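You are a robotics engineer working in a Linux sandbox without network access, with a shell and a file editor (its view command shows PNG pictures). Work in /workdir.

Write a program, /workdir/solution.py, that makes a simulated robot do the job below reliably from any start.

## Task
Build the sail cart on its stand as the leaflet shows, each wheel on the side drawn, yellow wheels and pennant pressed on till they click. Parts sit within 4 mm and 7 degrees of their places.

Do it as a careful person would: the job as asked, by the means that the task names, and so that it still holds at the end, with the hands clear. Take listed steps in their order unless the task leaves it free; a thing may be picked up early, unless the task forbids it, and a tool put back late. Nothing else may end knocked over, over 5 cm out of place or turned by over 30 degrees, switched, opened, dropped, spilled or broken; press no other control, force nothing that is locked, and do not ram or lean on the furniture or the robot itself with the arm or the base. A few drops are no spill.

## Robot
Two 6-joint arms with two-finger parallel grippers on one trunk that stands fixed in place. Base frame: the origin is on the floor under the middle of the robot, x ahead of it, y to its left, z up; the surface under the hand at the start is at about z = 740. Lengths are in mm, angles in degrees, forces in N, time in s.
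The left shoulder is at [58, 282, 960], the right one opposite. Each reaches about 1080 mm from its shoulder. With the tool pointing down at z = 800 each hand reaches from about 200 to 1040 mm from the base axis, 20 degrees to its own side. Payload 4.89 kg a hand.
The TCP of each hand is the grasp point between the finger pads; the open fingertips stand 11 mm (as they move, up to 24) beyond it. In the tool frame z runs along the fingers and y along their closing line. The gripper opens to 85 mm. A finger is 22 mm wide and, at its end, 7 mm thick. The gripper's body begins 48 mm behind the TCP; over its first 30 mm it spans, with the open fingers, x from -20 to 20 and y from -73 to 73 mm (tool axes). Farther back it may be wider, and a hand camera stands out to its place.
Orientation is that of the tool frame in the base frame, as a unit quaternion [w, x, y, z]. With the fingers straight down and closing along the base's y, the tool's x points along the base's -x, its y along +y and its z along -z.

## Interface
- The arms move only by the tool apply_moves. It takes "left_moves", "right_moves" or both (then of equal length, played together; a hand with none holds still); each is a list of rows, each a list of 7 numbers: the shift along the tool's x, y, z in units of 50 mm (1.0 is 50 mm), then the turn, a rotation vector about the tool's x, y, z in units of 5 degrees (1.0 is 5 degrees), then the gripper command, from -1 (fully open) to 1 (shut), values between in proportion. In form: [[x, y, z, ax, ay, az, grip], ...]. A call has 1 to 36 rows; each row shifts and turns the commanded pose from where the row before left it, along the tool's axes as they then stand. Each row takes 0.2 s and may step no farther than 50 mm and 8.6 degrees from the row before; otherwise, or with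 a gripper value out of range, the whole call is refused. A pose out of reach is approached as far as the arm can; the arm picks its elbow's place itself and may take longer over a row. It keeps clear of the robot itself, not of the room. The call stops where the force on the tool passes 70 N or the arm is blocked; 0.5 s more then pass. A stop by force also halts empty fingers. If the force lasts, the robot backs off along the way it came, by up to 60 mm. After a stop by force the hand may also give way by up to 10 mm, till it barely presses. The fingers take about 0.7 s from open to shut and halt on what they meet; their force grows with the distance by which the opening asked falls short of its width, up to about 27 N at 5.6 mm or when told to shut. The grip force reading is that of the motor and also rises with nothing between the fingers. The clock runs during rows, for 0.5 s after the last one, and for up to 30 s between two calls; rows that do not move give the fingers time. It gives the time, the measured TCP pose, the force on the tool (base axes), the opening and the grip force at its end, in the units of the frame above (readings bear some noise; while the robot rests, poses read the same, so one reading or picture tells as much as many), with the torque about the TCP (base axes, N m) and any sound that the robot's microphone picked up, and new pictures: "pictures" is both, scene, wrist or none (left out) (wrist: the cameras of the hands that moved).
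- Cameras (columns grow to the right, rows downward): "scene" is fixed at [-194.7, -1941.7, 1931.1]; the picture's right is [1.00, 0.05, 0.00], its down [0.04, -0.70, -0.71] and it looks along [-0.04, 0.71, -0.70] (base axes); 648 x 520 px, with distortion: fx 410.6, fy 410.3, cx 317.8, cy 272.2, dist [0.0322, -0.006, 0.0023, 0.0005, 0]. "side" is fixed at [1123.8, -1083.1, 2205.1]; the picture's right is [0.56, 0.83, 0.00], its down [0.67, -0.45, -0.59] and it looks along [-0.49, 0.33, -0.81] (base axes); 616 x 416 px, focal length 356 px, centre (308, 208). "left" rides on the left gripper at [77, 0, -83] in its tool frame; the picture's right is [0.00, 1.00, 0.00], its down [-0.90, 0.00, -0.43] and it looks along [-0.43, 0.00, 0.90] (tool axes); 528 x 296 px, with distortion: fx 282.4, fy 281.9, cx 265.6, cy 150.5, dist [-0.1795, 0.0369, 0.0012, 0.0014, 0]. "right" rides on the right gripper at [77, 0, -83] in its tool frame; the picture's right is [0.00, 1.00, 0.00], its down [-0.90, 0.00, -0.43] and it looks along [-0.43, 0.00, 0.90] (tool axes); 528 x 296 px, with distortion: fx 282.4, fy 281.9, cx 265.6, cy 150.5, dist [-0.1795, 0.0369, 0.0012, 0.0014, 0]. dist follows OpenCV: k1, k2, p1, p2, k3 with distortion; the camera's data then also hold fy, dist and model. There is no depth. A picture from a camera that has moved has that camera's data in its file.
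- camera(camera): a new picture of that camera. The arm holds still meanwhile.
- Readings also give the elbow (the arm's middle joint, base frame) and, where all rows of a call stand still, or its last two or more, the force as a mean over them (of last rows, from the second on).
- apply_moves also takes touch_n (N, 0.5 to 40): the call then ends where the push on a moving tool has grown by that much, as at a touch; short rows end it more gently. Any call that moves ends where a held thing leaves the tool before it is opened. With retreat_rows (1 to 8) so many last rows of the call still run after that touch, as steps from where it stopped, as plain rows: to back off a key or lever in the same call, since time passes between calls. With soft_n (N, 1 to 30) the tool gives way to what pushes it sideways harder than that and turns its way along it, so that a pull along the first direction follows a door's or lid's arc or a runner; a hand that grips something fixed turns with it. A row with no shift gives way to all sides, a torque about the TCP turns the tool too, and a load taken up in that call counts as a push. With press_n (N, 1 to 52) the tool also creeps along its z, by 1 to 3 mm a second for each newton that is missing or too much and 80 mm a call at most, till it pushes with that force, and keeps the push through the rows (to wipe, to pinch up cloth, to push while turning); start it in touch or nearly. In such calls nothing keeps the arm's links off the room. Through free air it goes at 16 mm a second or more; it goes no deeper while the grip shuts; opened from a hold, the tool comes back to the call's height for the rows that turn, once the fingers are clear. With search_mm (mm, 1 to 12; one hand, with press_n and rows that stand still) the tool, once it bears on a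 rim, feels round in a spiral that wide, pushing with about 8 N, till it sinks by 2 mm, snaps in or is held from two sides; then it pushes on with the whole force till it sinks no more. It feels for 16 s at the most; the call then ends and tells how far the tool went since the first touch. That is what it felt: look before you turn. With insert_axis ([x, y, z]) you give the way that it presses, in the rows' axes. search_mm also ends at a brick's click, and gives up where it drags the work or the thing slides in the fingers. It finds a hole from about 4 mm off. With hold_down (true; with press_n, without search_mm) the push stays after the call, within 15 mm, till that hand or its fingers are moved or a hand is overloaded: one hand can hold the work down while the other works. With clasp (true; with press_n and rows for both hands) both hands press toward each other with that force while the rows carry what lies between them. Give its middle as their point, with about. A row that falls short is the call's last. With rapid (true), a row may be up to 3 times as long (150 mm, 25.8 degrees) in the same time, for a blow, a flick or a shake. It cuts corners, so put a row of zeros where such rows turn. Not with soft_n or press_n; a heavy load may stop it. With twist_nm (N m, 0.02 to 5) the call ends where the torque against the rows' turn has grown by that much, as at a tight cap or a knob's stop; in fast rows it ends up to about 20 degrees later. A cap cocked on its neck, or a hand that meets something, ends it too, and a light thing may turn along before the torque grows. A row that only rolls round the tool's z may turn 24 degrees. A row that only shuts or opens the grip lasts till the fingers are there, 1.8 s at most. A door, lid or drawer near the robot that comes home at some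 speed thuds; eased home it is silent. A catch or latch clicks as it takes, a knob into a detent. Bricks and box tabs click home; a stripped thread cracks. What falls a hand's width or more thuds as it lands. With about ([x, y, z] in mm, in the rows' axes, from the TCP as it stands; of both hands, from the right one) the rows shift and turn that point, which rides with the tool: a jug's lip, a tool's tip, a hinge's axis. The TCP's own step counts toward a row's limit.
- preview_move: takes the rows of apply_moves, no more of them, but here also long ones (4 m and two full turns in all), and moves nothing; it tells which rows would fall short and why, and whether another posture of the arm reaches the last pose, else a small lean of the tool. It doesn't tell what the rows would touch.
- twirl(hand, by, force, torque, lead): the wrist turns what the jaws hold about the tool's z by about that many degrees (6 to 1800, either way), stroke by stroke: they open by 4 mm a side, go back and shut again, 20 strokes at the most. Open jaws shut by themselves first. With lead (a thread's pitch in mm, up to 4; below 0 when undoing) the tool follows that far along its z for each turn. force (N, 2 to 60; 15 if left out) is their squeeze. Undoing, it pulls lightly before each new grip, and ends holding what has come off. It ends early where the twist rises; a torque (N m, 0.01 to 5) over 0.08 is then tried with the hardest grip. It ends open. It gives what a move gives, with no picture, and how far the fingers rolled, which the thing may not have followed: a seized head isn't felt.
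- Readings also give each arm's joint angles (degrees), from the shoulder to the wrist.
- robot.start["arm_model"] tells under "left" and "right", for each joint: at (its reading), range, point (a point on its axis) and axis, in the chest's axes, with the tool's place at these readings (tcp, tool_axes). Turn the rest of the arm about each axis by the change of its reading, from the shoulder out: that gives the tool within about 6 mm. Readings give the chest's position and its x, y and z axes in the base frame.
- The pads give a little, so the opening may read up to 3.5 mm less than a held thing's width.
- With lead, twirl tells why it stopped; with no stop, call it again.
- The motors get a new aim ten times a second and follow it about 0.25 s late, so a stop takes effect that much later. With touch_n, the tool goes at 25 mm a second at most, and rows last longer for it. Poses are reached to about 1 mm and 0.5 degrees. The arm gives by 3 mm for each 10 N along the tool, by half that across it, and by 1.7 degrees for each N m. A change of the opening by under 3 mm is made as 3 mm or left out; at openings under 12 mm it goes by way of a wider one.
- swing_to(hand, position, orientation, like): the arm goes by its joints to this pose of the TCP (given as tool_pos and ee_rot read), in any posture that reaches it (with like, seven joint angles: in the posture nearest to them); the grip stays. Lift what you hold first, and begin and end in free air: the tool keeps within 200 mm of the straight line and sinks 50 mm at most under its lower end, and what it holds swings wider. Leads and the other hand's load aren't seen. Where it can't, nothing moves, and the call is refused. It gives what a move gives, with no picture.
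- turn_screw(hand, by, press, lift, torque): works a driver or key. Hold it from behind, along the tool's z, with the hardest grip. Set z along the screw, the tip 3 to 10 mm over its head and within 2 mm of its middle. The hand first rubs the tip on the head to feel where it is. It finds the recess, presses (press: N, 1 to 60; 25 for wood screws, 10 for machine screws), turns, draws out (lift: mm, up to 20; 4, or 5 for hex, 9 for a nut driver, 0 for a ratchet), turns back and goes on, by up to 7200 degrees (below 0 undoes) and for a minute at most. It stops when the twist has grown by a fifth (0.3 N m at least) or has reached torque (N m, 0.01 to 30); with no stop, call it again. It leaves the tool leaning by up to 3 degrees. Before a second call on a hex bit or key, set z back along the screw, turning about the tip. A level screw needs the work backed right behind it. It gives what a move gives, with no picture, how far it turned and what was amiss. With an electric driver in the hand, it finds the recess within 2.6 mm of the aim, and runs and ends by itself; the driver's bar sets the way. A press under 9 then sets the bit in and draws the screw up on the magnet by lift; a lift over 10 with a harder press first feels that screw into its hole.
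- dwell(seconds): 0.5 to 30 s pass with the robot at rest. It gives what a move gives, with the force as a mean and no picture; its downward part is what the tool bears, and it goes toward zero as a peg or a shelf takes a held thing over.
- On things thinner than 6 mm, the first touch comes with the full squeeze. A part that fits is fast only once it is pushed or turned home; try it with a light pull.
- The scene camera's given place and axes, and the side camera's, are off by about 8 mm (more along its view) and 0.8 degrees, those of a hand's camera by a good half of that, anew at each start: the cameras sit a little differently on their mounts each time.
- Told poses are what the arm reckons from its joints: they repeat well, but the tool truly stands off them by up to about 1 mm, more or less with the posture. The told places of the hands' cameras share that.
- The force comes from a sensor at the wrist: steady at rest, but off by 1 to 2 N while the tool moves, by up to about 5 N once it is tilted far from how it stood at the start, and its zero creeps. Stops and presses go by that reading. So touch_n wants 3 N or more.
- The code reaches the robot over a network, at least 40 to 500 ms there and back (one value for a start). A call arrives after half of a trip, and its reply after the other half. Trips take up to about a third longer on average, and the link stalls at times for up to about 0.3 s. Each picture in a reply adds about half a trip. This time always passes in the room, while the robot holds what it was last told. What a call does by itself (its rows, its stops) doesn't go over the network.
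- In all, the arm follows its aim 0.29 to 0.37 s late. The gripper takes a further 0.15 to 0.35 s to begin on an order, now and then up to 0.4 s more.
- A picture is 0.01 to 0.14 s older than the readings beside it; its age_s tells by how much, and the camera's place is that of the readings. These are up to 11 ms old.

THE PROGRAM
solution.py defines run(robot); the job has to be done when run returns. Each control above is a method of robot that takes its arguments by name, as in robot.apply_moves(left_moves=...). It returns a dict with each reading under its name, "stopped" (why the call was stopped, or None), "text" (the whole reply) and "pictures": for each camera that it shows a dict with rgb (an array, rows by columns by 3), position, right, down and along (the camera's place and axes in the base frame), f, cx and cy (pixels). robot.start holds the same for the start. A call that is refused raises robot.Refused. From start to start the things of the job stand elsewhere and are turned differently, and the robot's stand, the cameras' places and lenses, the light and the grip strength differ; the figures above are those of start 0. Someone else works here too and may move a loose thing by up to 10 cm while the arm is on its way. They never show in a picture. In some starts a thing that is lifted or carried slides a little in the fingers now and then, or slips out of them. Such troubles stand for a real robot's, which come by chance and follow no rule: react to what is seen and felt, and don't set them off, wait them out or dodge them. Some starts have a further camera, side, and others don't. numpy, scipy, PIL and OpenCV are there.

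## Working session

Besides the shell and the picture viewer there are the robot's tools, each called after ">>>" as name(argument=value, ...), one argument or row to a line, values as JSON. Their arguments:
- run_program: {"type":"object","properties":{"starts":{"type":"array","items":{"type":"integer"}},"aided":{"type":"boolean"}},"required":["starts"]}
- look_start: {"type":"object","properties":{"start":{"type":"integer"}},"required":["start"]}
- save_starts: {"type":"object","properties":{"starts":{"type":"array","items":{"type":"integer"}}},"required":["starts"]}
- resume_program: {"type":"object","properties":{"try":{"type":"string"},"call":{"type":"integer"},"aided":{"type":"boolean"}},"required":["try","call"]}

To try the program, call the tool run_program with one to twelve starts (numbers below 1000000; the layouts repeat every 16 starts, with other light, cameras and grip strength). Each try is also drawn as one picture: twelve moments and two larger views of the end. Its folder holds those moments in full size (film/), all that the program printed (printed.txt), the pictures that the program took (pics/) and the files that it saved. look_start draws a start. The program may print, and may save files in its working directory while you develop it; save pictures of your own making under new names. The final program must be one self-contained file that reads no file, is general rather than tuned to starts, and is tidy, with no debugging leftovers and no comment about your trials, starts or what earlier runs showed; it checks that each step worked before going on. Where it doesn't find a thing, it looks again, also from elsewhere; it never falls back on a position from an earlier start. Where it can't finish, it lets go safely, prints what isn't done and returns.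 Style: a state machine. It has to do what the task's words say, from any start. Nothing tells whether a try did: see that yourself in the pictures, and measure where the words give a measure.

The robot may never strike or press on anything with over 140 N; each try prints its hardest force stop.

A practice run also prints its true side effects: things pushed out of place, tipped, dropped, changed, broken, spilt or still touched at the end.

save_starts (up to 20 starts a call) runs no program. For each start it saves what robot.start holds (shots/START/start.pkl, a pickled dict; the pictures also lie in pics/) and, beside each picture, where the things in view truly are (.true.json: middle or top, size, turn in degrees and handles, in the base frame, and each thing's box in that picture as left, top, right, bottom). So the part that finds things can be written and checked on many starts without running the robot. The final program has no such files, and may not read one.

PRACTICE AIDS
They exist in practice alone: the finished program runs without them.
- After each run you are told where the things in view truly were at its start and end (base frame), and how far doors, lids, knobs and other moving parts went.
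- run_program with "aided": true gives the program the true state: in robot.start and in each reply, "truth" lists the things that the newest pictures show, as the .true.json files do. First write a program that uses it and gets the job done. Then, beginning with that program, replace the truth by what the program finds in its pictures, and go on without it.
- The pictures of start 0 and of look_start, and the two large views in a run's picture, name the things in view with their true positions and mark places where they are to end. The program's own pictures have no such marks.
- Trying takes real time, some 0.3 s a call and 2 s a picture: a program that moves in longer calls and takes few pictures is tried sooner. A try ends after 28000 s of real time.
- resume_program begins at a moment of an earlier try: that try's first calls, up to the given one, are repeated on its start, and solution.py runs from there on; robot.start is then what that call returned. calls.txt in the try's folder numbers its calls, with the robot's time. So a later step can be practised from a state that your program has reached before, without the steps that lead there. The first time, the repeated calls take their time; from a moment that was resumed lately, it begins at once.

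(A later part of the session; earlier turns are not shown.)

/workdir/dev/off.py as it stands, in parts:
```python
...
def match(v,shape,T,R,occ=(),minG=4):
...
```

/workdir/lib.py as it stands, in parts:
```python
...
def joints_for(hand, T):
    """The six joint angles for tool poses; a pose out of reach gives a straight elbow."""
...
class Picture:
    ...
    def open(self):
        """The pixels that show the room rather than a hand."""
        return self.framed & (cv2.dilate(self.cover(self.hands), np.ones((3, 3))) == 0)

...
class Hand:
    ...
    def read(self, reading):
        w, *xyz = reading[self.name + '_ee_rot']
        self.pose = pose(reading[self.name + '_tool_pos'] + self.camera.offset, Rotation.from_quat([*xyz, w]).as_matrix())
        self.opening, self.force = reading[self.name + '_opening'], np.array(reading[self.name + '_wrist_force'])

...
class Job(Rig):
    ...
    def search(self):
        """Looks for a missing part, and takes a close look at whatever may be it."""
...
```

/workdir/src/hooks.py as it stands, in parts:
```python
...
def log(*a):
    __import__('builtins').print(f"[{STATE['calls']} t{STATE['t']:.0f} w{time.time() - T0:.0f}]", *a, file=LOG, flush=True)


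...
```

```bash
cd /workdir; cat src/7_rig.py
```

```text
# ---------------------------------------------------------------- moving and looking

class Rig(Planner):
    """The robot in its world: plays paths, works the fingers, takes pictures and keeps track of the parts."""

    def __init__(self, robot):
        super().__init__(robot.start)
        self.robot, self.heard = robot, ''

    def call(self, paths, **options):
        """One call of apply_moves that takes the hands through these poses; gives the reply."""
        reply = self.robot.apply_moves(**{hand.name + '_moves': hand.rows(poses) for hand, poses in paths.items()}, **options)
        for hand in self.hands:
            hand.read(reply)
            if hand in paths:
                hand.aim = hand.pose if reply['stopped'] or 'press_n' in options else paths[hand][-1]
        self.heard += str(reply.get('heard'))
        for hand in self.hands:
            part, why = self.held(hand), reply['stopped'] or ''
            if part and (hand.opening < 0.3 * part.grasp.width or 'left the tool' in why and hand.name + ' hand' in why):
                part.lose()
                raise Trouble(f'the {part.kind.name} left the fingers')
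        return reply

    def can_follow(self, hand, path):
        """Asks the robot whether the arm can keep to a path."""
        rows = path and hand.rows(path[::-1][::len(path) // 36 + 1][::-1])
        return not rows or 'short by' not in self.robot.preview_move(**{hand.name + '_moves': rows})['text']

    def play(self, hand, poses, **options):
        """Moves the hand through poses in free air; half of what it ends off by is made up for in the next move."""
        poses, off = [*poses, poses[-1]] if len(poses) else [], 0
        for i in range(0, len(poses), 36):
            stopped = self.call({hand: poses[i:i + 36]}, **options)['stopped']
            off = norm((hand.pose - hand.aim)[:3, 3])
            if stopped or off > (8 if i + 36 >= len(poses) else 15):
                hand.aim = hand.pose
                raise Trouble(stopped or f'the {hand.name} hand fell short')
        hand.aim = hand.pose if off > 3 else line(hand.aim, hand.pose, 2)[0]

    def slide(self, hand, goal, stride=15., **options):
        """Moves the hand straight to the goal."""
        self.play(hand, leg(hand, hand.aim, goal, stride), **options)

    def reach(self, hand, goal):
        """Takes the hand to the goal through free air; tells whether there was a way."""
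        path = self.route(hand, goal)
        path = self.route(hand, goal, 1.5) if path is None else path
        if path is not None:
            hand.refuge = None
            self.play(hand, path)
        return path is not None

    def go_home(self, hand):
        """Takes the hand to its resting place, or as far towards it as it can get."""
        for _ in range(3):
            if norm(hand.aim[:3, 3] - hand.home[:3, 3]) < 5 or self.reach(hand, hand.home):
                return
            shifts = [40 * Z - 60 * X, 80 * Z, 80 * SIDE[hand.name] * Y, -40 * hand.aim[:3, 2], -40 * X, 25 * Z]
            if not any(self.reach(hand, moved(hand.aim, shift)) for shift in shifts):
                return

    def travel(self, hand, goal):
        """Takes the hand to the goal; if there is no way, the hands draw back first."""
        other = self.other(hand)
        if not self.reach(hand, goal):
            self.go_home(hand)
            if not self.held(other):
                self.go_home(other)
            if not self.reach(hand, goal):
                raise Trouble(f'no free way for the {hand.name} hand')

    def fingers(self, hand, opening):
        order = float(np.clip(1 - 2 * opening / 85, -1, 1))
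        if order != hand.order:
            hand.order = order
            self.call({hand: [hand.aim]})

    def ready(self, hand, opening):
        """Sets an empty hand's opening where the fingers have room for it."""
        other = self.other(hand)
        for width in np.linspace(np.clip(hand.opening, 0, 85), opening, 4)[1:]:
            if clearance(gripper(round(width)), hand.pose[None], [*self.obstacles(), (other.shape, other.pose)])[0] < 2:
                self.go_home(hand)
        self.fingers(hand, opening)

    def snap(self, hand, data=None):
        data = data or self.robot.camera(camera=hand.name)['pictures'][hand.name]
        return Picture(data, hand.camera, [(h.shape, h.pose) for h in self.hands])

    def look(self, hand, points, subjects, wish, distances=(160, 200, 260)):
        """A picture of the points from the best place that the hand can get to; None if there is none."""
        path = self.way_to_view(hand, points, subjects, wish, distances)
        if path is not None:
            hand.refuge = None
            self.play(hand, path)
            return self.snap(hand)

    def find_cart(self, pictures):
        """The chassis' pose from pictures of cameras not yet calibrated; None if it isn't in them."""
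        best, found = 0.6, None
        for picture in pictures:
            for pixel, area, _ in sorted(blobs(picture, 'wood', 0), key=lambda blob: -blob[1])[:3]:
                place = picture.on_level(pixel, DECK_Z - 10)
                if area * (norm(place - picture.eye) / picture.f) ** 2 > 2500:
                    windows = [Window(picture, CART, place, 60, [])]
                    for T in candidates(CART, windows, place, attitudes(CART, [Z]), BOARD_Z, 3):
                        merit, T = refine(CART, [picture], windows, T, (15, 15, 3, 1, 1, 10), [])
                        if merit > best:
                            best, found = merit, level(T)
        return found

    def calibrate(self, hand):
        """Views the chassis from all sides, and fits its pose, the camera's mount and its colour cast."""
        def variety(views):
            alike = [np.einsum('nij,ij->n', views[:, :3, :3], picture.view[:3, :3]) for picture in pictures]
            return np.max(alike, 0) + np.abs(views[:, 2, 2] + 0.7) if pictures else 6 * views[:, 2, 2]

        self.go_home(self.other(hand))
        pictures, T = [], self.cart.stand
        while len(pictures) < 5:
            picture = self.look(hand, apply(T, CHASSIS.cloud[::90]), [self.cart], variety, (190, 230))
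            T = T if pictures or picture is None else self.find_cart([picture])
            if picture is None or T is None:
                raise Trouble('the chassis cannot be viewed')
            pictures.append(picture)
            cart = Unknown(pose((*T[:2, 3], DECK_Z), T[:3, :3]), (8, 8, 0.6, 0.15, 0.15, 2))
            share = fit(pictures, [(CHASSIS_ON_STAND, cart)], (), (14, 10, 6, 4, 2.5, 1.5, 1.5), True)[0]
            T = cart.value
        if share < 0.6:
            raise Trouble('the camera could not be calibrated')
        board = apply(T, np.mgrid[-200:200:12, -130:130:12, -48:-47].reshape(3, -1).T)
        colours = [p.rgb[tuple(p.project(board[p.shows(board, self.things(), 8)]).astype(int).T[::-1])] for p in pictures]
        hand.camera.gain = hand.camera.gain * BOARD_RGB / np.median(np.vstack(colours), 0)
        return T

    def agree_on_cart(self, poses):
        """Sets the cart midway between where the two arms reckon it, and notes how far off each is."""
        self.cart = Cart(level(line(*poses, 2)[0]))
        for hand, T in zip(self.hands, poses):
            shift = self.cart.pose[:3, 3] - T[:3, 3]
            hand.camera.offset, hand.pose, hand.aim = hand.camera.offset + shift, moved(hand.pose, shift), moved(hand.aim, shift)

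    def nearer_hand(self, place):
        return min(self.hands, key=lambda hand: norm(place - shoulder(hand.name)))

    def overviews(self, spots, slant=-Z):
        """Wide pictures of the table round spots in the stand's frame, each by the nearer hand."""
        pictures = []
        for spot in spots:
            points = apply(self.cart.stand, np.mgrid[-200:201:100, -60:61:60, -48:-47].reshape(3, -1).T + (*spot, 0))
            hand = self.nearer_hand(points.mean(0))
            self.go_home(self.other(hand))
            self.ready(hand, 85)
            pictures.append(self.look(hand, points, [self.cart, *self.parts], lambda views: angle(views[:, :3, 2], slant) / 15, (290,)))
        return [picture for picture in pictures if picture]

    def best_pictures(self, kind, place, pictures, bodies):
        """Up to three of the pictures that show a place well and from different sides."""
        points = place + box(*[(-1, 1)] * 3) * min(kind.shape.radius / 2, 20) * (1, 1, 0.3)
        shares = {picture: picture.shows(points, bodies).mean() for picture in pictures}
        chosen, pictures = [], [picture for picture in pictures if shares[picture] > 0.4]
        while pictures and len(chosen) < 3:
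            wish = novelty(place, chosen)
            chosen.append(min(pictures, key=lambda picture: wish(picture.view[None])[0] - 3 * shares[picture]))
            pictures.remove(chosen[-1])
        return chosen

    def sightings(self, kind, pictures):
        """Places on the table where the pictures show a kind's colour that nothing known explains, the likeliest first."""
        usual = sum(solid.volume for solid in kind.shape.solids if solid.colour == kind.colour) ** (2 / 3) * 1.5
        usual, places, things = {SAIL: 3000, BEAD: 130}.get(kind, usual), [], self.things()
        leaflet = self.cart.stand @ pose(40 * self.surveyed * Y)
        for picture in pictures:
            explained = picture.cover(things, lambda solid, _: solid.colour in (kind.colour, 'wood', 'timber', 'brown', None))
            for pixel, area, length in blobs(picture, kind.colour, cv2.dilate(explained, np.ones((5, 5)))):
                place = picture.on_level(pixel, BOARD_Z + 8)
                scale, slant = norm(place - picture.eye) / picture.f, picture.ray(pixel) @ picture.view[:3, 2]
                size = area * scale ** 2 * slant ** 3 / usual
                near = gaps(place, [(TABLE, self.cart.stand)], 30) < 22 and gaps(place + 25 * Z, [(LEAFLET, leaflet)]) > 0
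                if near and 0.15 < size < 4 and length * scale * slant ** 2 < 2.2 * kind.shape.radius:
                    places.append((place, 1 / (1 + np.log(size) ** 2)))
        groups = []
        while places:
            close = [[(q, w) for q, w in places if norm(p - q) < 5 + kind.shape.radius / 2] for p, _ in places]
            members, weights = zip(*max(close, key=lambda group: sum(w for _, w in group)))
            middle = np.average(members, 0, weights)
            chances = sum(picture.shows(middle[None], things)[0] for picture in pictures)
            groups.append((sum(weights) / (chances + 1), middle))
            places = [(p, w) for p, w in places if not any(p is q for q in members)]
        return [middle for _, middle in sorted(groups, key=lambda group: -group[0])]

    def identify(self, pictures):
        """Finds the missing parts in the pictures, as far as they show."""
        for kind, home in HOMES.items():
            part, T = next(part for part in self.parts if part.kind is kind), self.cart.stand @ home
            chosen = self.best_pictures(kind, apply(T, kind.centre), pictures, self.things()) if part.place is None else []
            if chosen:
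                windows = [Window(picture, kind, apply(T, kind.centre), 10, self.things()) for picture in chosen]
                merit, T = refine(kind, chosen, windows, T, (3, 3, 1, 2, 2, 6), self.things())
                if merit > 0.6:
                    part.put(T)
        for kind in SAIL, AXLE, WHEEL, SEAT, NOSE, MAST, PENNANT, BEAD:
            missing = [part for part in self.parts if part.kind is kind and part.place is None]
            for part, T in zip(missing, self.finds(kind, pictures, 0.6)):
                part.put(T)

    def finds(self, kind, pictures, least):
        """Yields poses of at least this merit at which the pictures show a part of this kind that isn't known yet."""
        for place in self.sightings(kind, pictures)[:8]:
            chosen = self.best_pictures(kind, place, pictures, self.things())
            if chosen:
                merit, T = recognise(kind, chosen, place, self.things(), self.floors(place))
                if merit > least and (least < 0.5 or clearance(kind.shape, T[None], self.things())[0] > -3):
                    yield T

    def view_part(self, hand, part, pictures, axis=None):
        """A close picture of a part from a side that the pictures leave in doubt, in a list; empty if there is none."""
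        distances = np.array([160, 200, 260]) + max(part.kind.shape.radius - 45, 0) * 2
        picture = self.look(hand, part.points, [part], novelty(part.centre, pictures, axis), distances)
        return [picture] if picture else []

    def spread_of(self, part):
        """How far a part may be from where it is thought to be, and the axes in which that is told."""
        if part.carrier in self.hands:
            return (4, 0.5, 4, 1, 10, 1), part.carrier.pose[:3, :3]
        if part.carrier is self.cart:
            return (2, 2, 3, 2, 2, 3), part.pose[:3, :3]
        resting = angle(part.kind.rests, part.pose[2, :3]).min() < 3 or part.kind.is_round and abs(part.pose[2, 2]) < 0.05
        return ((4, 4, 0.6, 0.5, 0.5, 8) if resting else (4, 4, 3, 5, 5, 8)), np.eye(3)

    def sight(self, part, pictures):
        """Corrects a part's pose from the pictures, unless they don't show it there; tells whether they do."""
        kind, bodies, (spread, axes) = part.kind, self.things(part), self.spread_of(part)
        merit, T = relocate(kind, pictures, part.pose, spread, bodies, axes)
        shaded = kind is BEAD and part.carrier is not None
        if merit < 0.66 and not shaded and not part.done:
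            rival, other = recognise(kind, pictures, part.centre, bodies, [] if part.carrier else self.floors(part.centre))
            merit, T = (rival, other) if rival > merit + 0.08 else (merit, T)
        seen = merit > (0.43 if shaded or kind is MAST else 0.55)
        if seen and kind is WHEEL and part.carrier is not self.cart and hole_votes(pictures, T, bodies) < 0:
            T = T @ pose(13 * Z, DOWN)
        if seen:
            part.put(alike(kind, T if part.carrier else self.grounded(kind, T), part.pose), part.carrier)
        return seen

    def still_there(self, part, picture):
        """Whether a new picture leaves it possible that the part is where it was."""
        bodies = self.things(part)
        windows = [Window(picture, part.kind, part.centre, 15, bodies)] * (part.kind is not BEAD)
        return (picture.shows(part.points, bodies).mean() < 0.3
                or refine(part.kind, [picture], windows, part.pose, (0.5,) * 6, bodies)[0] > 0.42)

    def measure_cart(self, pictures):
        """Corrects the chassis' pose, allowing that it may have slid a good way along its stand."""
        best, known = 0.37, self.cart.pose
        found = known
        for shift in 0, -7, 7, -14, 14:
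            self.cart.pose = level(known) @ pose(shift * X)
            cart = Unknown(self.cart.pose, (4, 1, 0.6, 1, 1, 1.5))
            share = fit(pictures, [(CHASSIS, cart)], self.things(self.cart), (12, 8, 5, 3, 2, 1.5))[0]
            if share > best + 0.03:
                best, found = share, cart.value
        self.cart.pose = found

    def measure(self, pictures, part):
        """Corrects the poses of a fitted part, or a held one and what it goes on, and of the chassis; tells whether it shows."""
        base, aloft = part.base if part.carrier in self.hands else None, part.kind in (SAIL, PENNANT)
        if not aloft:
            self.measure_cart(pictures)
        if part.kind is PENNANT:
            mast, sail = self.parts[-3:-1]
            self.sight(sail, pictures)
            mast.put(sail.pose @ inv(sail.goal) @ mast.goal, self.cart)
        elif base:
            self.sight(base, pictures)
        if not self.sight(part, pictures):
            return False
        parts, unknowns = [part] + [base] * bool(base), [Unknown(self.cart.pose, (1, 1, 0.6, 0.5, 0.5, 0.5))]
        for each in parts:
            spread, axes = self.spread_of(each)
            unknowns.append(Unknown(each.pose, np.minimum(spread, 0.5 if each.done else 10), pose(each.centre, axes)))
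        shapes = [CHASSIS] + [each.kind.shape for each in parts]
        fit(pictures, list(zip(shapes, unknowns)), self.things(self.cart, *parts), (3, 2, 1.5, 1.5))
        self.cart.pose = self.cart.pose if aloft else unknowns[0].value
        for each, unknown in zip(parts, unknowns[1:]):
            each.put(unknown.value, each.carrier)
        return True

    def feel(self, hand, goal, force, stride):
        """Moves the hand straight to the goal till it meets this force; tells whether it did."""
        count = int(np.clip(norm(goal[:3, 3] - hand.aim[:3, 3]) / stride, 1, 34))
        return bool(self.call({hand: [*line(hand.aim, goal, count), goal]}, touch_n=force)['stopped'])

    def settle(self, hand, goal, way):
        """Brings the hand onto the goal to a fraction of a millimetre across the way, by short steps along it."""
        for gap in 3.6, 2.4, 1.2, 0, 1.2, 0, 1.2, 0:
            self.slide(hand, moved(goal, -gap * way))
            if not gap and norm(np.cross(way, (goal - hand.pose)[:3, 3])) < 0.25:
                break
```

```bash
cd /workdir; cat t31.py t32.py; python3 t31.py 2>&1 | tail -40
```

```text
from dv import *
import re,sys
for run in sorted(glob.glob('runs/01[0-9]_start*')+glob.glob('runs/02[0-9]_start*')):
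    try: log=open(run+'/log.txt').read().split('\n')
    except: continue
    ev=[(int(re.match(r'\[(\d+)',l)[1]),re.search(r'the (left|right) (\w+( \w+)?) leant.*?(\d+) N',l)) for l in log if 'leant' in l]
    if not ev: continue
    print(run,[(n,m[1][0],m[2],m[4]) for n,m in ev][:12])
    lo,hi=ev[0][0],ev[-1][0]
    st=[l for l in log if 'STATE' in l and int(re.match(r'\[(\d+)',l)[1])<lo][-1]; print('   ',st)
    for f in sorted(glob.glob(run+'/p*.pkl')):
        d=pickle.load(open(f,'rb'))
        if any(n<d['call']<=n+1 for n,_ in ev):
            h=ev[0][1][1]; T=d['world']['hands'][h=='right'][0]; o=d['world']['hands'][h!='right'][0]
            print('   pic',f[-7:-4],d['call'],d['hand'],show(T),joints_for(h,T).round(),'other',o[:3,3].round())
from dv import *
for run,k,h in [('014_start4',68,'right'),('014_start4',69,'right'),('016_start42',49,'right'),('018_start106',243,'right'),('019_start114',30,'left'),('019_start114',31,'left')]:
    w=pickle.load(open(f'runs/{run}/p{k:03d}.pkl','rb'))['world']; rig=restore(w)
    for p in rig.parts: p.last_seen=None
    hand=rig.right if h=='right' else rig.left
    ch=arm_at(h,joints_for(h,hand.pose))[1]; B,R=arm_balls(h,hand.pose[None]); B=B[0]
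    print(run,k,'stand',rig.cart.stand[:3,3].round()); print(ch.round())
    names={id(v):k for k,v in vars(__import__('lib')).items() if isinstance(v,Shape)}
    names.update({id(p.kind.shape):p.kind.name for p in rig.parts})
    g=[((gaps(B,[b],200)-R),names.get(id(b[0]))) for b in rig.obstacles()]
    print([(round(x.min()),int(x.argmin()),n) for x,n in sorted(g,key=lambda t:t[0].min())[:4]])
runs/012_start12 [(74, 'l', 'forearm', '25'), (75, 'l', 'forearm', '10'), (109, 'l', 'forearm', '31'), (144, 'l', 'forearm', '69'), (146, 'l', 'forearm', '71')]
    [39 t118 w120] STATE search sail#9
   pic 065 145 left [532.5 606.1 935.1] z[ 0.31 -0.03 -0.95] x[ 0.95 -0.08  0.31] [-44.   2. 126. 140.  77. 133.] other [ 381. -481. 1080.]
   pic 066 147 left [464.2 391.1 937.6] z[ 0.32 -0.02 -0.95] x[ 0.94 -0.08  0.32] [-20. -15. 142. 144.  82. 156.] other [ 380. -480. 1081.]
runs/014_start4 [(317, 'r', 'forearm', '6'), (319, 'r', 'forearm', '8'), (321, 'r', 'forearm', '7')]
    [313 t576 w685] STATE hand_over bead#3
   pic 068 318 right [636.8 316.3 848.7] z[ 0.65  0.63 -0.42] x[-0.58  0.06 -0.81] [ 44.  66.  70. 200.  90.  26.] other [690. 376. 814.]
   pic 069 322 right [650.6 321.9 826.3] z[ 0.3   0.67 -0.68] x[-0.58 -0.43 -0.69] [ 38.  63.  64. 170.  70.   1.] other [691. 376. 814.]
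runs/016_start42 [(213, 'r', 'forearm', '8'), (215, 'r', 'forearm', '8')]
    [207 t419 w527] STATE hand_over bead#2
   pic 049 216 right [797.9 256.4 826.2] z[ 0.4   0.57 -0.72] x[0.21 0.71 0.67] [ 31.  70.  46. 157.  74. 149.] other [829. 313. 812.]
runs/017_start39 [(315, 'r', 'forearm', '8'), (316, 'r', 'forearm', '8'), (317, 'r', 'forearm', '7'), (318, 'r', 'forearm', '7'), (320, 'r', 'forearm', '8'), (322, 'r', 'forearm', '6')]
    [304 t713 w958] STATE hand_over bead#2
runs/018_start103 [(1265, 'l', 'forearm', '4')]
    [1256 t2820 w2683] STATE pick pennant#10
runs/018_start104 [(1104, 'l', 'forearm', '26'), (1105, 'l', 'forearm', '29'), (1106, 'l', 'forearm', '27')]
    [1096 t2479 w2356] STATE pick pennant#10
runs/018_start106 [(1196, 'r', 'forearm', '28'), (1199, 'r', 'forearm', '28'), (1201, 'r', 'forearm', '27'), (1203, 'r', 'forearm', '27'), (1204, 'r', 'forearm', '27'), (1207, 'r', 'forearm', '27'), (1208, 'r', 'forearm', '27'), (1209, 'r', 'forearm', '27'), (1210, 'r', 'forearm', '29'), (1211, 'r', 'forearm', '30')]
    [1191 t2296 w2491] STATE carry yellow wheel#5
   pic 243 1197 right [767.2 285.3 827.2] z[ 0.5   0.71 -0.5 ] x[0.04 0.55 0.83] [ 33.  73.  52. 183.  71. 152.] other [ 339.  400. 1199.]
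   pic 244 1200 left [767.2 285.3 827.1] z[ 0.5   0.71 -0.5 ] x[0.04 0.55 0.83] [ 33.  73.  52. 183.  71. 152.] other [783. 309. 880.]
   pic 245 1205 left [767.2 285.3 827. ] z[ 0.5   0.71 -0.5 ] x[0.04 0.55 0.83] [ 33.  73.  52. 183.  71. 152.] other [785. 329. 842.]
runs/019_start114 [(98, 'l', 'forearm', '8'), (101, 'l', 'forearm', '10')]
    [61 t118 w154] STATE search bead#3
   pic 030 99 left [955.5  62.3 851.2] z[ 0.73 -0.37 -0.57] x[-0.24  0.64 -0.73] [ 10.  64.  63. 181.  77. -37.] other [ 340. -399. 1201.]
   pic 031 102 left [963.   48.7 806.8] z[ 0.76  0.16 -0.62] x[ 0.43 -0.85  0.3 ] [ 20.  73.  46. 167. 115. 134.] other [ 341. -399. 1201.]
runs/019_start116 [(194, 'r', 'forearm', '9'), (195, 'r', 'forearm', '14'), (196, 'r', 'forearm', '17'), (197, 'r', 'forearm', '17'), (199, 'r', 'forearm', '21'), (201, 'r', 'forearm', '15')]
    [182 t354 w380] STATE hand_over axle#1
```

```bash
cd /workdir; python3 -c "
import pickle,glob,pprint
f=sorted(glob.glob('shots/*/start.pkl'))[0]
d=pickle.load(open(f,'rb'))
print(f,d.keys())
pprint.pprint(d['arm_model'],width=200)
print(d['text'])
"; grep -n leant runs/018_start106/log.txt | head -3 | cut -c1-900; sed -n 1,80p src/hooks.py
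```

```text
shots/0/start.pkl dict_keys(['stopped', 'text', 't', 'left_tool_pos', 'left_ee_rot', 'left_wrist_force', 'left_moment', 'left_opening', 'left_grasp_force', 'left_joint angles', 'left_elbow', 'right_tool_pos', 'right_ee_rot', 'right_wrist_force', 'right_moment', 'right_opening', 'right_grasp_force', 'right_joint angles', 'right_elbow', 'chest position', 'chest axes', 'pictures', 'arm_model'])
{'left': {'at': [0.73, 2.7, 0.0, 97.32, 100.05, 89.97, 0.72],
          'axis': [[0.0, 0.0, -1.0], [0.0127, 0.9999, 0.0], [0.0, 0.0, 0.0], [0.0127, 0.9999, 0.0], [-0.0127, -0.9999, 0.0], [0.9999, -0.0127, 0.0004], [-0.0004, 0.0006, 1.0]],
          'point': [[60.0, 420.0, 0.0], [58.3, 282.0, 0.0], [58.3, 282.0, 0.0], [80.0, 412.7, 424.5], [465.9, 407.8, 356.3], [464.3, 280.9, 356.3], [564.4, 279.5, 256.3]],
          'range': [[-170.0, 170.0], [-95.0, 112.0], [0.0, 0.0], [2.0, 164.0], [-66.0, 273.0], [-170.0, 170.0], [-175.0, 175.0]],
          'slides': [False, False, False, False, False, False, False],
          'tcp': [564.4, 279.4, 114.3],
          'tool_axes': [[-1.0, 0.0001, -0.0004], [0.0001, 1.0, -0.0006], [0.0004, -0.0006, -1.0]]},
 'right': {'at': [8.33, 17.36, 0.0, 84.01, 101.38, 90.0, 8.34],
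           'axis': [[0.0, 0.0, 1.0], [-0.1449, 0.9894, 0.0], [0.0, 0.0, 0.0], [-0.1449, 0.9894, 0.0], [0.1449, -0.9894, 0.0], [-0.9894, -0.1449, -0.0001], [0.0001, 0.0, -1.0]],
           'point': [[60.0, -420.0, 0.0], [40.0, -283.5, 0.0], [40.0, -283.5, 0.0], [184.5, -394.7, 405.6], [564.7, -339.0, 328.3], [546.3, -213.3, 328.3], [645.3, -198.8, 228.3]],
           'range': [[-170.0, 170.0], [-95.0, 112.0], [0.0, 0.0], [2.0, 164.0], [-66.0, 273.0], [-170.0, 170.0], [-175.0, 175.0]],
           'slides': [False, False, False, False, False, False, False],
           'tcp': [645.3, -198.8, 86.3],
           'tool_axes': [[-1.0, 0.0, -0.0001], [0.0, 1.0, 0.0], [0.0001, 0.0, -1.0]]}}
t: 0.0
left_tool_pos: [564.5, 279.4, 1074.3]
left_ee_rot: [0.0, 0.0, 1.0, 0.0]
left_wrist_force: [0.0, 0.0, 0.0]
left_moment: [0.0, 0.0, 0.0]
left_opening: 85.3
left_grasp_force: 0.0
left_joint angles: [0.7, 2.7, 0.0, 97.3, 100.1, 90.0, 0.7]
left_elbow: [80.0, 412.9, 1385.1]
right_tool_pos: [645.3, -198.7, 1046.2]
right_ee_rot: [0.0, 0.0, 1.0, 0.0]
right_wrist_force: [0.0, 0.0, 0.0]
right_moment: [0.0, 0.0, 0.0]
right_opening: 85.3
right_grasp_force: 0.0
right_joint angles: [8.3, 17.4, 0.0, 84.0, 101.4, 90.0, 8.3]
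right_elbow: [184.1, -394.9, 1366.1]
chest position: [0.1, -0.1, 960.0]
chest axes: [[1.0, 0.0, 0.0], [0.0, 1.0, 0.0], [0.0, 0.0, 1.0]]
2034:[1196 t2320 w2527]   TEXT the right forearm leant on something, up to 28 N
2040:[1199 t2325 w2536]   TEXT the right forearm leant on something, up to 28 N
2045:[1201 t2327 w2539]   TEXT the right forearm leant on something, up to 27 N


# ---------------------------------------------------------------- development hooks
import pickle, time, traceback
np.set_printoptions(precision=2, suppress=True, linewidth=220)
LOG = open('log.txt', 'w')
T0 = time.time()
STATE = {'n': 0, 'calls': 0, 't': 0}


def log(*a):
    __import__('builtins').print(f"[{STATE['calls']} t{STATE['t']:.0f} w{time.time() - T0:.0f}]", *a, file=LOG, flush=True)


def show(T):
    return 'None' if T is None else f'{T[:3, 3].round(1)} z{T[:3, 2].round(2)} x{T[:3, 0].round(2)}'


def dump_world(self):
    return dict(cart=None if self.cart is None else (self.cart.pose, self.cart.stand), surveyed=self.surveyed,
                parts=[(p.place, None if p.carrier is None else getattr(p.carrier, 'name', 'cart'), p.last_seen, p.goal) for p in self.parts],
                hands=[(h.pose, h.aim, h.opening, h.order, h.camera.mount.change.copy(), h.camera.gain, h.camera.offset) for h in self.hands])


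_snap, _call = Rig.snap, Rig.call


def snap(self, hand, data=None):
    if data is None:
        data = self.robot.camera(camera=hand.name)['pictures'][hand.name]
        STATE['calls'] += 1
    p = _snap(self, hand, data)
    p.n = STATE['n']
    data = dict(data)
    data['rgb'] = cv2.imencode('.png', data['rgb'])[1]
    pickle.dump(dict(data=data, hand=hand.name, world=dump_world(self), call=STATE['calls']), open(f'p{p.n:03d}.pkl', 'wb'))
    log('pic', p.n, hand.name)
    STATE['n'] += 1
    return p


def call(self, paths, **options):
    goal = {h: p[-1] for h, p in paths.items()}
    apply_moves, box = self.robot.apply_moves, {}
    STATE['calls'] += 1
    try:
        box['r'] = _call(self, paths, **options)
        return box['r']
    finally:
        r = box.get('r', {})
        STATE['t'] = r.get('t', STATE['t'])
        for h in paths:
            log('  mv', h.name[0], len(paths[h]), options or '', h.pose[:3, 3], 'err', h.pose[:3, 3] - goal[h][:3, 3],
                round(float(norm(rotvec(h.pose[:3, :3].T @ goal[h][:3, :3]))), 1), 'F', h.force, 'op', h.opening)
        extra = [l for l in r.get('text', '').split('\n') if l and not l.startswith(('left_', 'right_', 'chest', 't:')) and 'joints allow' not in l]
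        if extra:
            log('  TEXT', ' | '.join(extra))


Rig.snap, Rig.call = snap, call


def traced(owner, name, brief=lambda r: ''):
    f = owner[name] if isinstance(owner, dict) else getattr(owner, name)

    def g(*a, **k):
        t = time.time()
        r = f(*a, **k)
        log(name, *[getattr(getattr(x, 'kind', x), 'name', '') for x in a if hasattr(getattr(x, 'kind', x), 'name')], brief(r), f'({time.time() - t:.1f}s)')
        return r
    if isinstance(owner, dict):
        owner[name] = g
    else:
        setattr(owner, name, g)


traced(globals(), 'recognise', lambda r: f'{r[0]:.2f} {show(r[1])}')
traced(World, 'way_to_view', lambda r: None if r is None else len(r))
traced(globals(), 'relocate', lambda r: f'{r[0]:.2f} {show(r[1])}')
```

```bash
cd /workdir; ls runs/018_start106 | grep -v pkl | head -30; cat runs/018_start106/printed.txt | tail -20
```

```text
calls.txt
film
film.png
log.txt
pics
printed.txt
solution.py
carry: the bead left the fingers
carry: the bead left the fingers
carry: the yellow wheel left the fingers
carry: the yellow wheel left the fingers
carry: the right hand fell short
set_down: the right hand fell short
align: the yellow wheel is not seen in the hand
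release: the right hand fell short
recover: the right hand fell short
carry: the right hand fell short
set_down: the right hand fell short
carry: the right hand fell short
hand_over: the right hand fell short
Not done: yellow wheel, seat, nose, mast, sail, pennant
```

```bash
cd /workdir; ls runs/018_start106/film runs/018_start106/pics | head -40; sed -n 2015,2075p runs/018_start106/log.txt | cut -c1-220
```

```text
runs/018_start106/film:
00_0s.png
01_52s.png
02_111s.png
03_220s.png
04_346s.png
05_539s.png
06_784s.png
07_968s.png
08_1202s.png
09_1569s.png
10_1934s.png
11_2371s.png

runs/018_start106/pics:
000_left.json
000_left.png
000_right.json
000_right.png
000_scene.json
000_scene.png
000_side.json
000_side.png
006_left.json
006_left.png
011_left.json
011_left.png
014_left.json
014_left.png
019_left.json
019_left.png
022_left.json
022_left.png
029_right.json
029_right.png
033_right.json
033_right.png
036_right.json
036_right.png
041_right.json
[1187 t2288 w2471]   mv l 16  [809.08 271.71 855.84] err [ 0.79 -0.76  1.39] 0.2 F [ 1.1  0.5 -5.5] op 85.3
[1188 t2288 w2472] pic 241 left
[1189 t2288 w2475] route left 28 (2.1s)
[1189 t2288 w2475] way_to_view left 28 (2.9s)
[1190 t2296 w2488]   mv l 29  [861.78 265.81 857.84] err [ 0.42 -1.3   1.43] 0.4 F [ 1.8  0.1 -4.5] op 85.3
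[1191 t2296 w2488] pic 242 left
[1191 t2296 w2489]   creep 4.0
[1191 t2296 w2490] relocate axle 0.22 [711.1 195.6 800.2] z[ 0.99 -0.03 -0.15] x[-0.03 -1.    0.01] (1.0s)
[1191 t2296 w2490]    moved [0. 0. 0.] [0. 0. 0.] [240, 241, 242]
[1191 t2296 w2491] relocate yellow wheel 0.77 [832.2 205.5 788.8] z[1.   0.01 0.03] x[ 0.03 -0.2  -0.98] (0.8s)
[1191 t2296 w2491]    moved [ 0.52 -4.07 -5.29] [-0.11  1.59  0.21] [240, 241, 242]
[1191 t2296 w2491] measure True [-3.3  -6.67 15.77  1.29  0.2   0.  ] cart [ 4.44 -0.77  0.14  0.62  1.12 -0.16] base [ 0.08  0.89  0.75 -0.09 -0.93  0.  ]
[1191 t2296 w2491] STATE carry yellow wheel#5
[1192 t2296 w2495] route left 19 (4.5s)
[1193 t2304 w2506]   mv l 20  [ 339.68  399.51 1198.94] err [-0.32 -0.49 -1.06] 0.4 F [ 0.9  0.8 -0.6] op 85.3
[1193 t2304 w2510] plan_carry yellow wheel ('r (0, 4.5, 6) w52 z[0.8 0.2 0.5] c0.0 lean30', 'l (0, 9, 0) w52 z[ 0.  0. -1.] c4.4') (4.4s)
[1194 t2304 w2516] route right 48 (6.5s)
[1195 t2316 w2524]   mv r 36  [782.12 267.19 851.88] err [  4.23  -4.7  -13.5 ] 1.6 F [ 0.5 -1.8  1.4] op 51.7
[1196 t2320 w2527]   mv r 13  [767.22 285.29 827.18] err [ 4.19 -3.37 -4.7 ] 1.2 F [ 0.2 -1.8  1.8] op 51.7
[1196 t2320 w2527]   TEXT the right forearm leant on something, up to 28 N
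[1196 t2320 w2527] STATE hand_over yellow wheel#5
[1197 t2320 w2527] pic 243 right
[1198 t2320 w2528] route left 20 (0.6s)
[1198 t2320 w2528] way_to_view left 20 (0.7s)
[1199 t2325 w2536]   mv l 21  [783.38 309.01 880.04] err [-0.92  1.   -0.74] 0.3 F [ 1.6  0.1 -5.6] op 85.3
[1199 t2325 w2536]   TEXT the right forearm leant on something, up to 28 N
[1200 t2325 w2536] pic 244 left
[1200 t2325 w2536] relocate yellow wheel 0.86 [770.7 283.9 811.6] z[0.25 0.8  0.54] x[ 0.65  0.27 -0.71] (0.1s)
[1200 t2325 w2536]    moved [-2.14  3.33  0.46] [-0.01  3.37  0.01] [243, 244]
[1201 t2327 w2539]   mv l 1  [783.78 308.71 880.34] err [-0.06  0.2  -0.07] 0.1 F [ 1.9  0.4 -5.8] op 62.4
[1201 t2327 w2539]   TEXT the right forearm leant on something, up to 27 N
[1202 t2327 w2540] route left 36 (0.7s)
[1203 t2336 w2551]   mv l 36  [784.78 328.51 842.04] err [-0.19 -0.31  0.15] 0.2 F [ 1.6  0.5 -7.3] op 62.4
[1203 t2336 w2551]   TEXT the right forearm leant on something, up to 27 N
[1204 t2337 w2552]   mv l 1  [784.68 328.51 841.94] err [-0.29 -0.31  0.05] 0.2 F [ 1.8  0.4 -7.3] op 62.4
[1204 t2337 w2552]   TEXT the right forearm leant on something, up to 27 N
[1205 t2337 w2553] pic 245 left
[1206 t2337 w2553] pic 246 right
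[1206 t2337 w2554] relocate yellow wheel 0.84 [771.2 283.6 811.7] z[0.25 0.8  0.54] x[ 0.65  0.27 -0.71] (0.1s)
[1206 t2337 w2554]    moved [ 0.09  0.54 -0.08] [ 0.03 -0.07 -0.07] [245, 246, 244]
[1207 t2339 w2556]   mv l 3  [778.98 309.21 828.94] err [-0.31 -0.15 -0.08] 0.2 F [ 2.1  0.8 -7.3] op 62.4
[1207 t2339 w2556]   TEXT the right forearm leant on something, up to 27 N
[1208 t2341 w2559]   mv l 6 {'touch_n': 5} [775.98 298.61 821.14] err [ 0.25  0.49 -0.33] 0.2 F [ 2.   1.1 -7.2] op 62.4
[1208 t2341 w2559]   TEXT the right forearm leant on something, up to 27 N
[1209 t2343 w2563]   mv l 1  [775.78 298.91 821.14] err [ 0.05  0.79 -0.33] 0.2 F [ 3.3  2.8 -8.4] op 51.7
[1209 t2343 w2563]   TEXT the right forearm leant on something, up to 27 N
[1210 t2345 w2565]   mv r 1  [768.02 285.19 827.08] err [ 0.8 -0.1 -0.1] 0.5 F [ 0.1 -1.6  2.2] op 60.5
[1210 t2345 w2565]   TEXT the right forearm leant on something, up to 29 N
[1211 t2347 w2567]   mv r 6  [747.42 256.99 837.68] err [-0.67 -1.41 -8.34] 0.8 F [ 0.4 -1.4  2.3] op 60.5
[1211 t2347 w2567]   TEXT the right forearm leant on something, up to 30 N
[1211 t2347 w2567] TROUBLE the right hand fell short
[1211 t2347 w2567] STATE recover yellow wheel#5
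[1212 t2348 w2568]   mv r 3  [747.42 259.29 846.48] err [-0.67  0.89  0.46] 0.1 F [ 0.3 -1.5  2. ] op 60.5
[1212 t2348 w2568] STATE give_up yellow wheel#5
[1213 t2348 w2568] route right 21 (0.2s)
[1214 t2353 w2572]   mv r 22  [ 341.82 -399.21 1201.28] err [1.82 0.79 1.28] 0.3 F [ 0.1  0.2 -0.7] op 60.5
[1214 t2353 w2572] parking yellow wheel [745.3 315.7 773.5] z[ 0.  0. -1.] x[ 0.87 -0.5   0.  ] (0.1s)
[1215 t2353 w2572] route left 10 (0.2s)
[1216 t2358 w2575]   mv l 11  [744.58 315.61 788.14] err [-0.68 -0.06 -0.31] 0.2 F [ 0.3  0.9 -1.1] op 51.7
[1217 t2360 w2578]   mv l 10 {'touch_n': 4} [744.88 315.81 771.44] err [-0.38  0.14  1.99] 0.3 F [0.4 0.1 0. ] op 51.7
[1217 t2360 w2578]   TEXT stopped in row 10 (left hand): the force on the tool changed by as much as was asked; the commanded pose now lies on the row's line, as far along as the tool got
```

View /workdir/runs/018_start106/film.png

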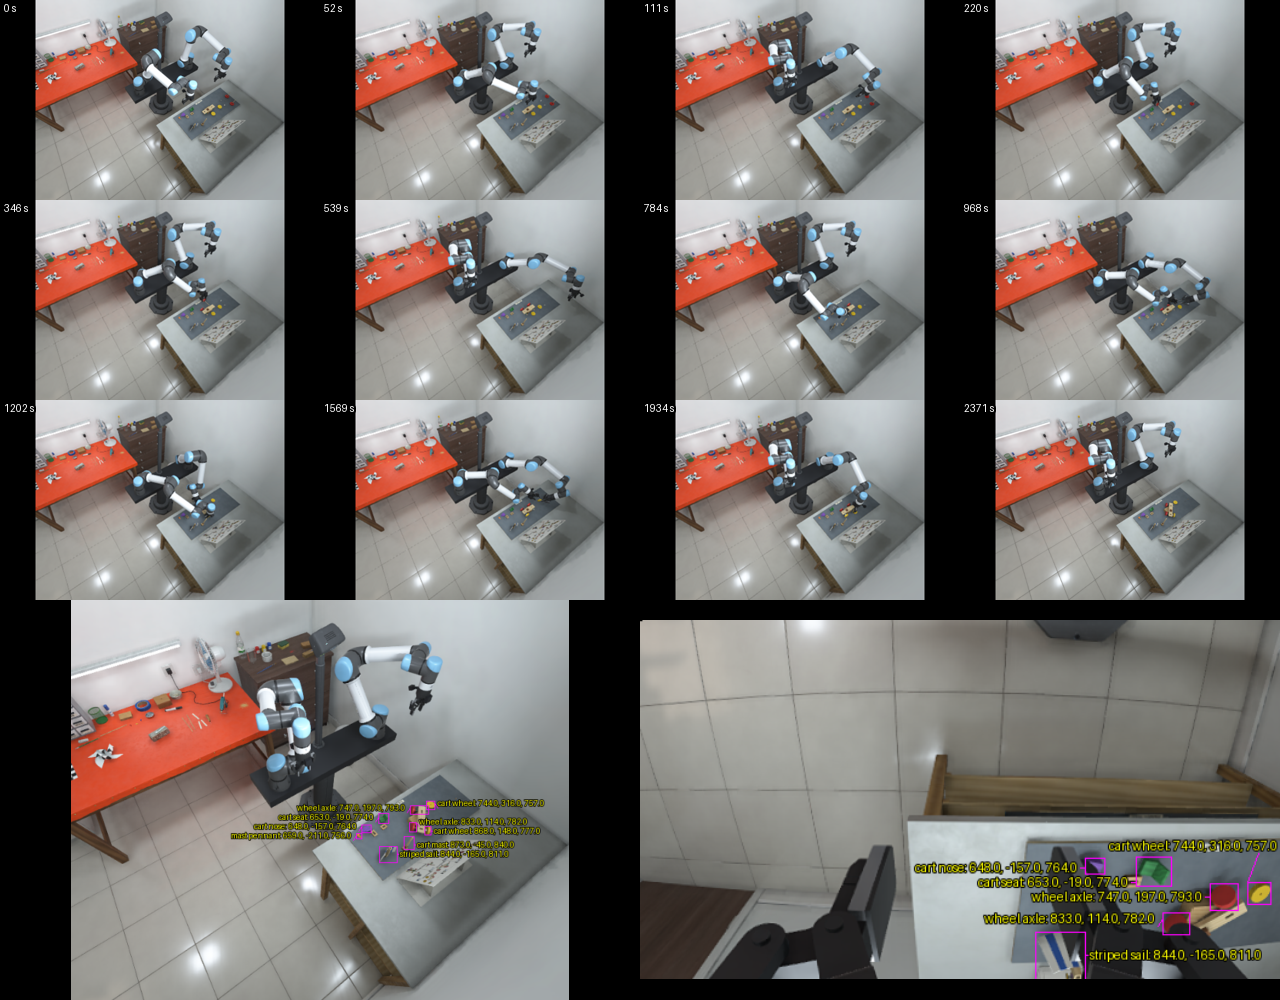

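```bash
cd /workdir; cat > t33.py <<'E'
from dv import *
import re,sys
rows=[]
for run in sorted(glob.glob('runs/01[4-9]_start*')):
    try: log=open(run+'/log.txt').read().split('\n')
    except: continue
    ev={(int(re.match(r'\[(\d+)',l)[1]),re.search(r'the (left|right) forearm leant',l)[1]) for l in log if 'forearm leant' in l}
    for f in sorted(glob.glob(run+'/p*.pkl')):
        d=pickle.load(open(f,'rb'))
        for k,h in enumerate(('left','right')):
            T=d['world']['hands'][k][0]; j=joints_for(h,T)
            lean=any((d['call']-i,h) in ev for i in (1,2)) 
            rows.append([k,lean,*j,*T[:3,3],int(run[5:8]),int(run.split('start')[1]),int(f[-7:-4])])
np.save('v/joints.npy',np.array(rows))
E
time python3 t33.py; python3 -c "
import numpy as np
np.set_printoptions(suppress=True,linewidth=200,precision=0)
r=np.load('v/joints.npy'); print(len(r), r[:,1].sum())
print(r[r[:,1]>0])
s=r[(r[:,1]==0)]
print(np.histogram(s[:,3],np.arange(40,100,5)))
s=s[s[:,3]>60]; s=s[np.unique(s[:,2:8].round(-0),axis=0,return_index=True)[1]]
print(s[np.argsort(-s[:,3])][:50])
"
```

```text
24284 13.0
[[  1.   1.  44.  66.  70. 200.  90.  26. 637. 316. 849.  14.   4.  68.]
 [  1.   1.  38.  63.  64. 170.  70.   1. 651. 322. 826.  14.   4.  69.]
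 [  1.   1.  38.  63.  64. 170.  70.   1. 651. 322. 826.  14.   4.  70.]
 [  1.   1.  31.  70.  46. 157.  74. 149. 798. 256. 826.  16.  42.  49.]
 [  1.   1.  31.  70.  46. 157.  74. 149. 798. 256. 826.  16.  42.  50.]
 [  1.   1.  17.  49.  70. 121.  90.  17. 753. -65. 802.  17.  39.  69.]
 [  1.   1.  33.  73.  52. 183.  71. 152. 767. 285. 827.  18. 106. 243.]
 [  1.   1.  33.  73.  52. 183.  71. 152. 767. 285. 827.  18. 106. 244.]
 [  1.   1.  33.  73.  52. 183.  71. 152. 767. 285. 827.  18. 106. 245.]
 [  1.   1.  33.  73.  52. 183.  71. 152. 767. 285. 827.  18. 106. 246.]
 [  0.   1.  10.  64.  63. 181.  77. -37. 955.  62. 851.  19. 114.  30.]
 [  0.   1.  20.  73.  46. 167. 115. 134. 963.  49. 807.  19. 114.  31.]
 [  1.   1.  47.  43. 105. 179. 102.  47. 484. 151. 792.  19. 116.  49.]]
(array([2297, 2213, 2261, 1938, 1464,  634,  285,   36,   31,    0,    0]), array([40, 45, 50, 55, 60, 65, 70, 75, 80, 85, 90, 95]))
[[   1.    0.   41.   82.   35.  177.   94.   92.  758.  343.  804.   18.  106.  161.]
 [   1.    0.   41.   82.   35.  177.   95.   92.  758.  343.  804.   18.  106.  160.]
 [   1.    0.   41.   82.   36.  178.   94.   93.  758.  342.  804.   18.  106.  171.]
 [   1.    0.   21.   81.   23.  124.   49. -152.  851.  193.  795.   16.   42.   66.]
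 [   1.    0.   35.   81.   18.  125.  107.   32.  839.  205.  800.   16.   26.   90.]
 [   1.    0.   48.   81.   41.  188.  123.   65.  708.  314.  834.   16.   26.   87.]
 [   1.    0.   41.   81.   29.  156.   94.   69.  759.  349.  803.   18.  106.  196.]
 [   1.    0.   41.   81.   29.  157.   94.   69.  758.  349.  803.   18.  106.  195.]
 [   1.    0.   21.   81.   24.  126.   49. -150.  852.  191.  795.   16.   26.   67.]
 [   1.    0.   21.   80.   24.  126.   49. -150.  852.  191.  795.   16.   26.   66.]
 [   1.    0.   35.   80.   19.  125.  108.   33.  838.  202.  800.   18.  106.  168.]
 [   1.    0.   35.   80.   20.  125.  108.   33.  838.  202.  800.   18.  106.  169.]
 [   1.    0.   35.   80.   20.  126.  107. -148.  838.  204.  797.   15.   26.   93.]
 [   1.    0.   35.   80.   20.  126.  108.   32.  838.  203.  801.   18.  106.  179.]
 [   1.    0.   35.   80.   21.  127.  107.   31.  838.  203.  799.   16.   42.   96.]
 [   1.    0.   29.   80.   16.  118.   86. -148.  847.  198.  802.   15.   26.   71.]
 [   1.    0.   30.   80.   17.  117.   86.   32.  841.  198.  796.   18.  106.  216.]
 [   1.    0.   29.   80.   17.  117.   85.   32.  842.  199.  797.   18.  106.  219.]
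 [   1.    0.   29.   80.   17.  118.   85. -148.  847.  198.  802.   15.   26.   70.]
 [   1.    0.   29.   80.   17.  119.   85. -148.  847.  198.  802.   15.   26.   69.]
 [   0.    0.    4.   79.    9.   52.   64.  -16.  801.  125.  817.   16.   32.  116.]
 [   1.    0.   35.   79.   22.  128.  107.   31.  838.  203.  799.   18.  106.  157.]
 [   1.    0.   22.   79.    6.   52.   79.   18.  700.   34.  821.   14.    4.   50.]
 [   1.    0.  -16.   79.   29.  155.   69. -130. 1107. -487.  848.   19.  122.  193.]
 [   1.    0.   35.   79.   23.  128.  106. -149.  838.  202.  801.   18.  106.  242.]
 [   1.    0.   35.   78.   24.  129.  106. -149.  837.  205.  804.   18.  106.  240.]
 [   1.    0.   22.   78.   40.  166.   38.  -61.  807.  238.  850.   16.   26.   48.]
 [   1.    0.  -15.   77.   37.  167.   70.   14. 1096. -470.  837.   19.  122.  192.]
 [   1.    0.   43.   77.   47.  188.   98.  -15.  725.  330.  823.   16.   26.   88.]
 [   1.    0.  -16.   77.   33.  157.   68. -130. 1098. -485.  848.   19.  122.  146.]
 [   1.    0.   23.   76.   39.  163.   38.  -61.  808.  244.  869.   16.   42.   93.]
 [   1.    0.   24.   76.   31.  137.  124.  134.  948.  -19.  822.   19.  114.   68.]
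 [   1.    0.   27.   76.   38.  150.   37. -102.  746.  297.  849.   16.   26.   63.]
 [   1.    0.   48.   75.   44.  169.  140.   60.  727.  238.  846.   16.   25.   48.]
 [   1.    0.   49.   75.   39.  147.  144.  106.  722.  237.  841.   16.   25.   66.]
 [   1.    0.  -15.   75.   41.  169.   70.   14. 1086. -468.  837.   19.  122.  145.]
 [   1.    0.   24.   75.   41.  155.   35.  -45.  775.  258.  848.   18.  110.  120.]
 [   0.    0.    5.   75.   21.   65.   62.  -12.  810.  109.  792.   16.   32.  113.]
 [   1.    0.   22.   75.   14.   57.   78.   19.  699.   35.  822.   15.   17.   50.]
 [   1.    0.   49.   75.   44.  167.  133.   86.  709.  278.  839.   16.   42.   63.]
 [   0.    0.    0.   75.   22.   56.   53.  -27.  805.  135.  811.   19.  112.   93.]
 [   0.    0.    2.   75.   26.   63.   51.  -26.  810.  112.  790.   19.  112.   90.]
 [   0.    0.    2.   74.   26.   63.   51.  -25.  810.  113.  790.   19.  112.   91.]
 [   1.    0.   42.   74.   49.  183.   97.   93.  731.  323.  824.   18.  106.  166.]
 [   1.    0.   23.   74.   43.  155.   34.  -46.  773.  251.  850.   14.    9.   90.]
 [   1.    0.   22.   74.   44.  165.  117.  135.  958.  -29.  809.   19.  114.  179.]
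 [   0.    0.    2.   74.   27.   63.   51.  -25.  810.  114.  790.   17.   32.   69.]
 [   1.    0.   45.   74.   46.  173.  115.   16.  736.  295.  825.   14.    6.   91.]
 [   1.    0.   23.   74.   25.   78.   54.    6.  709.  150.  793.   16.   33.   57.]
 [   1.    0.   23.   74.   25.   79.   54.    6.  709.  150.  792.   16.   33.   59.]]
real	0m6.501s
user	0m4.065s
sys	0m1.280s
```

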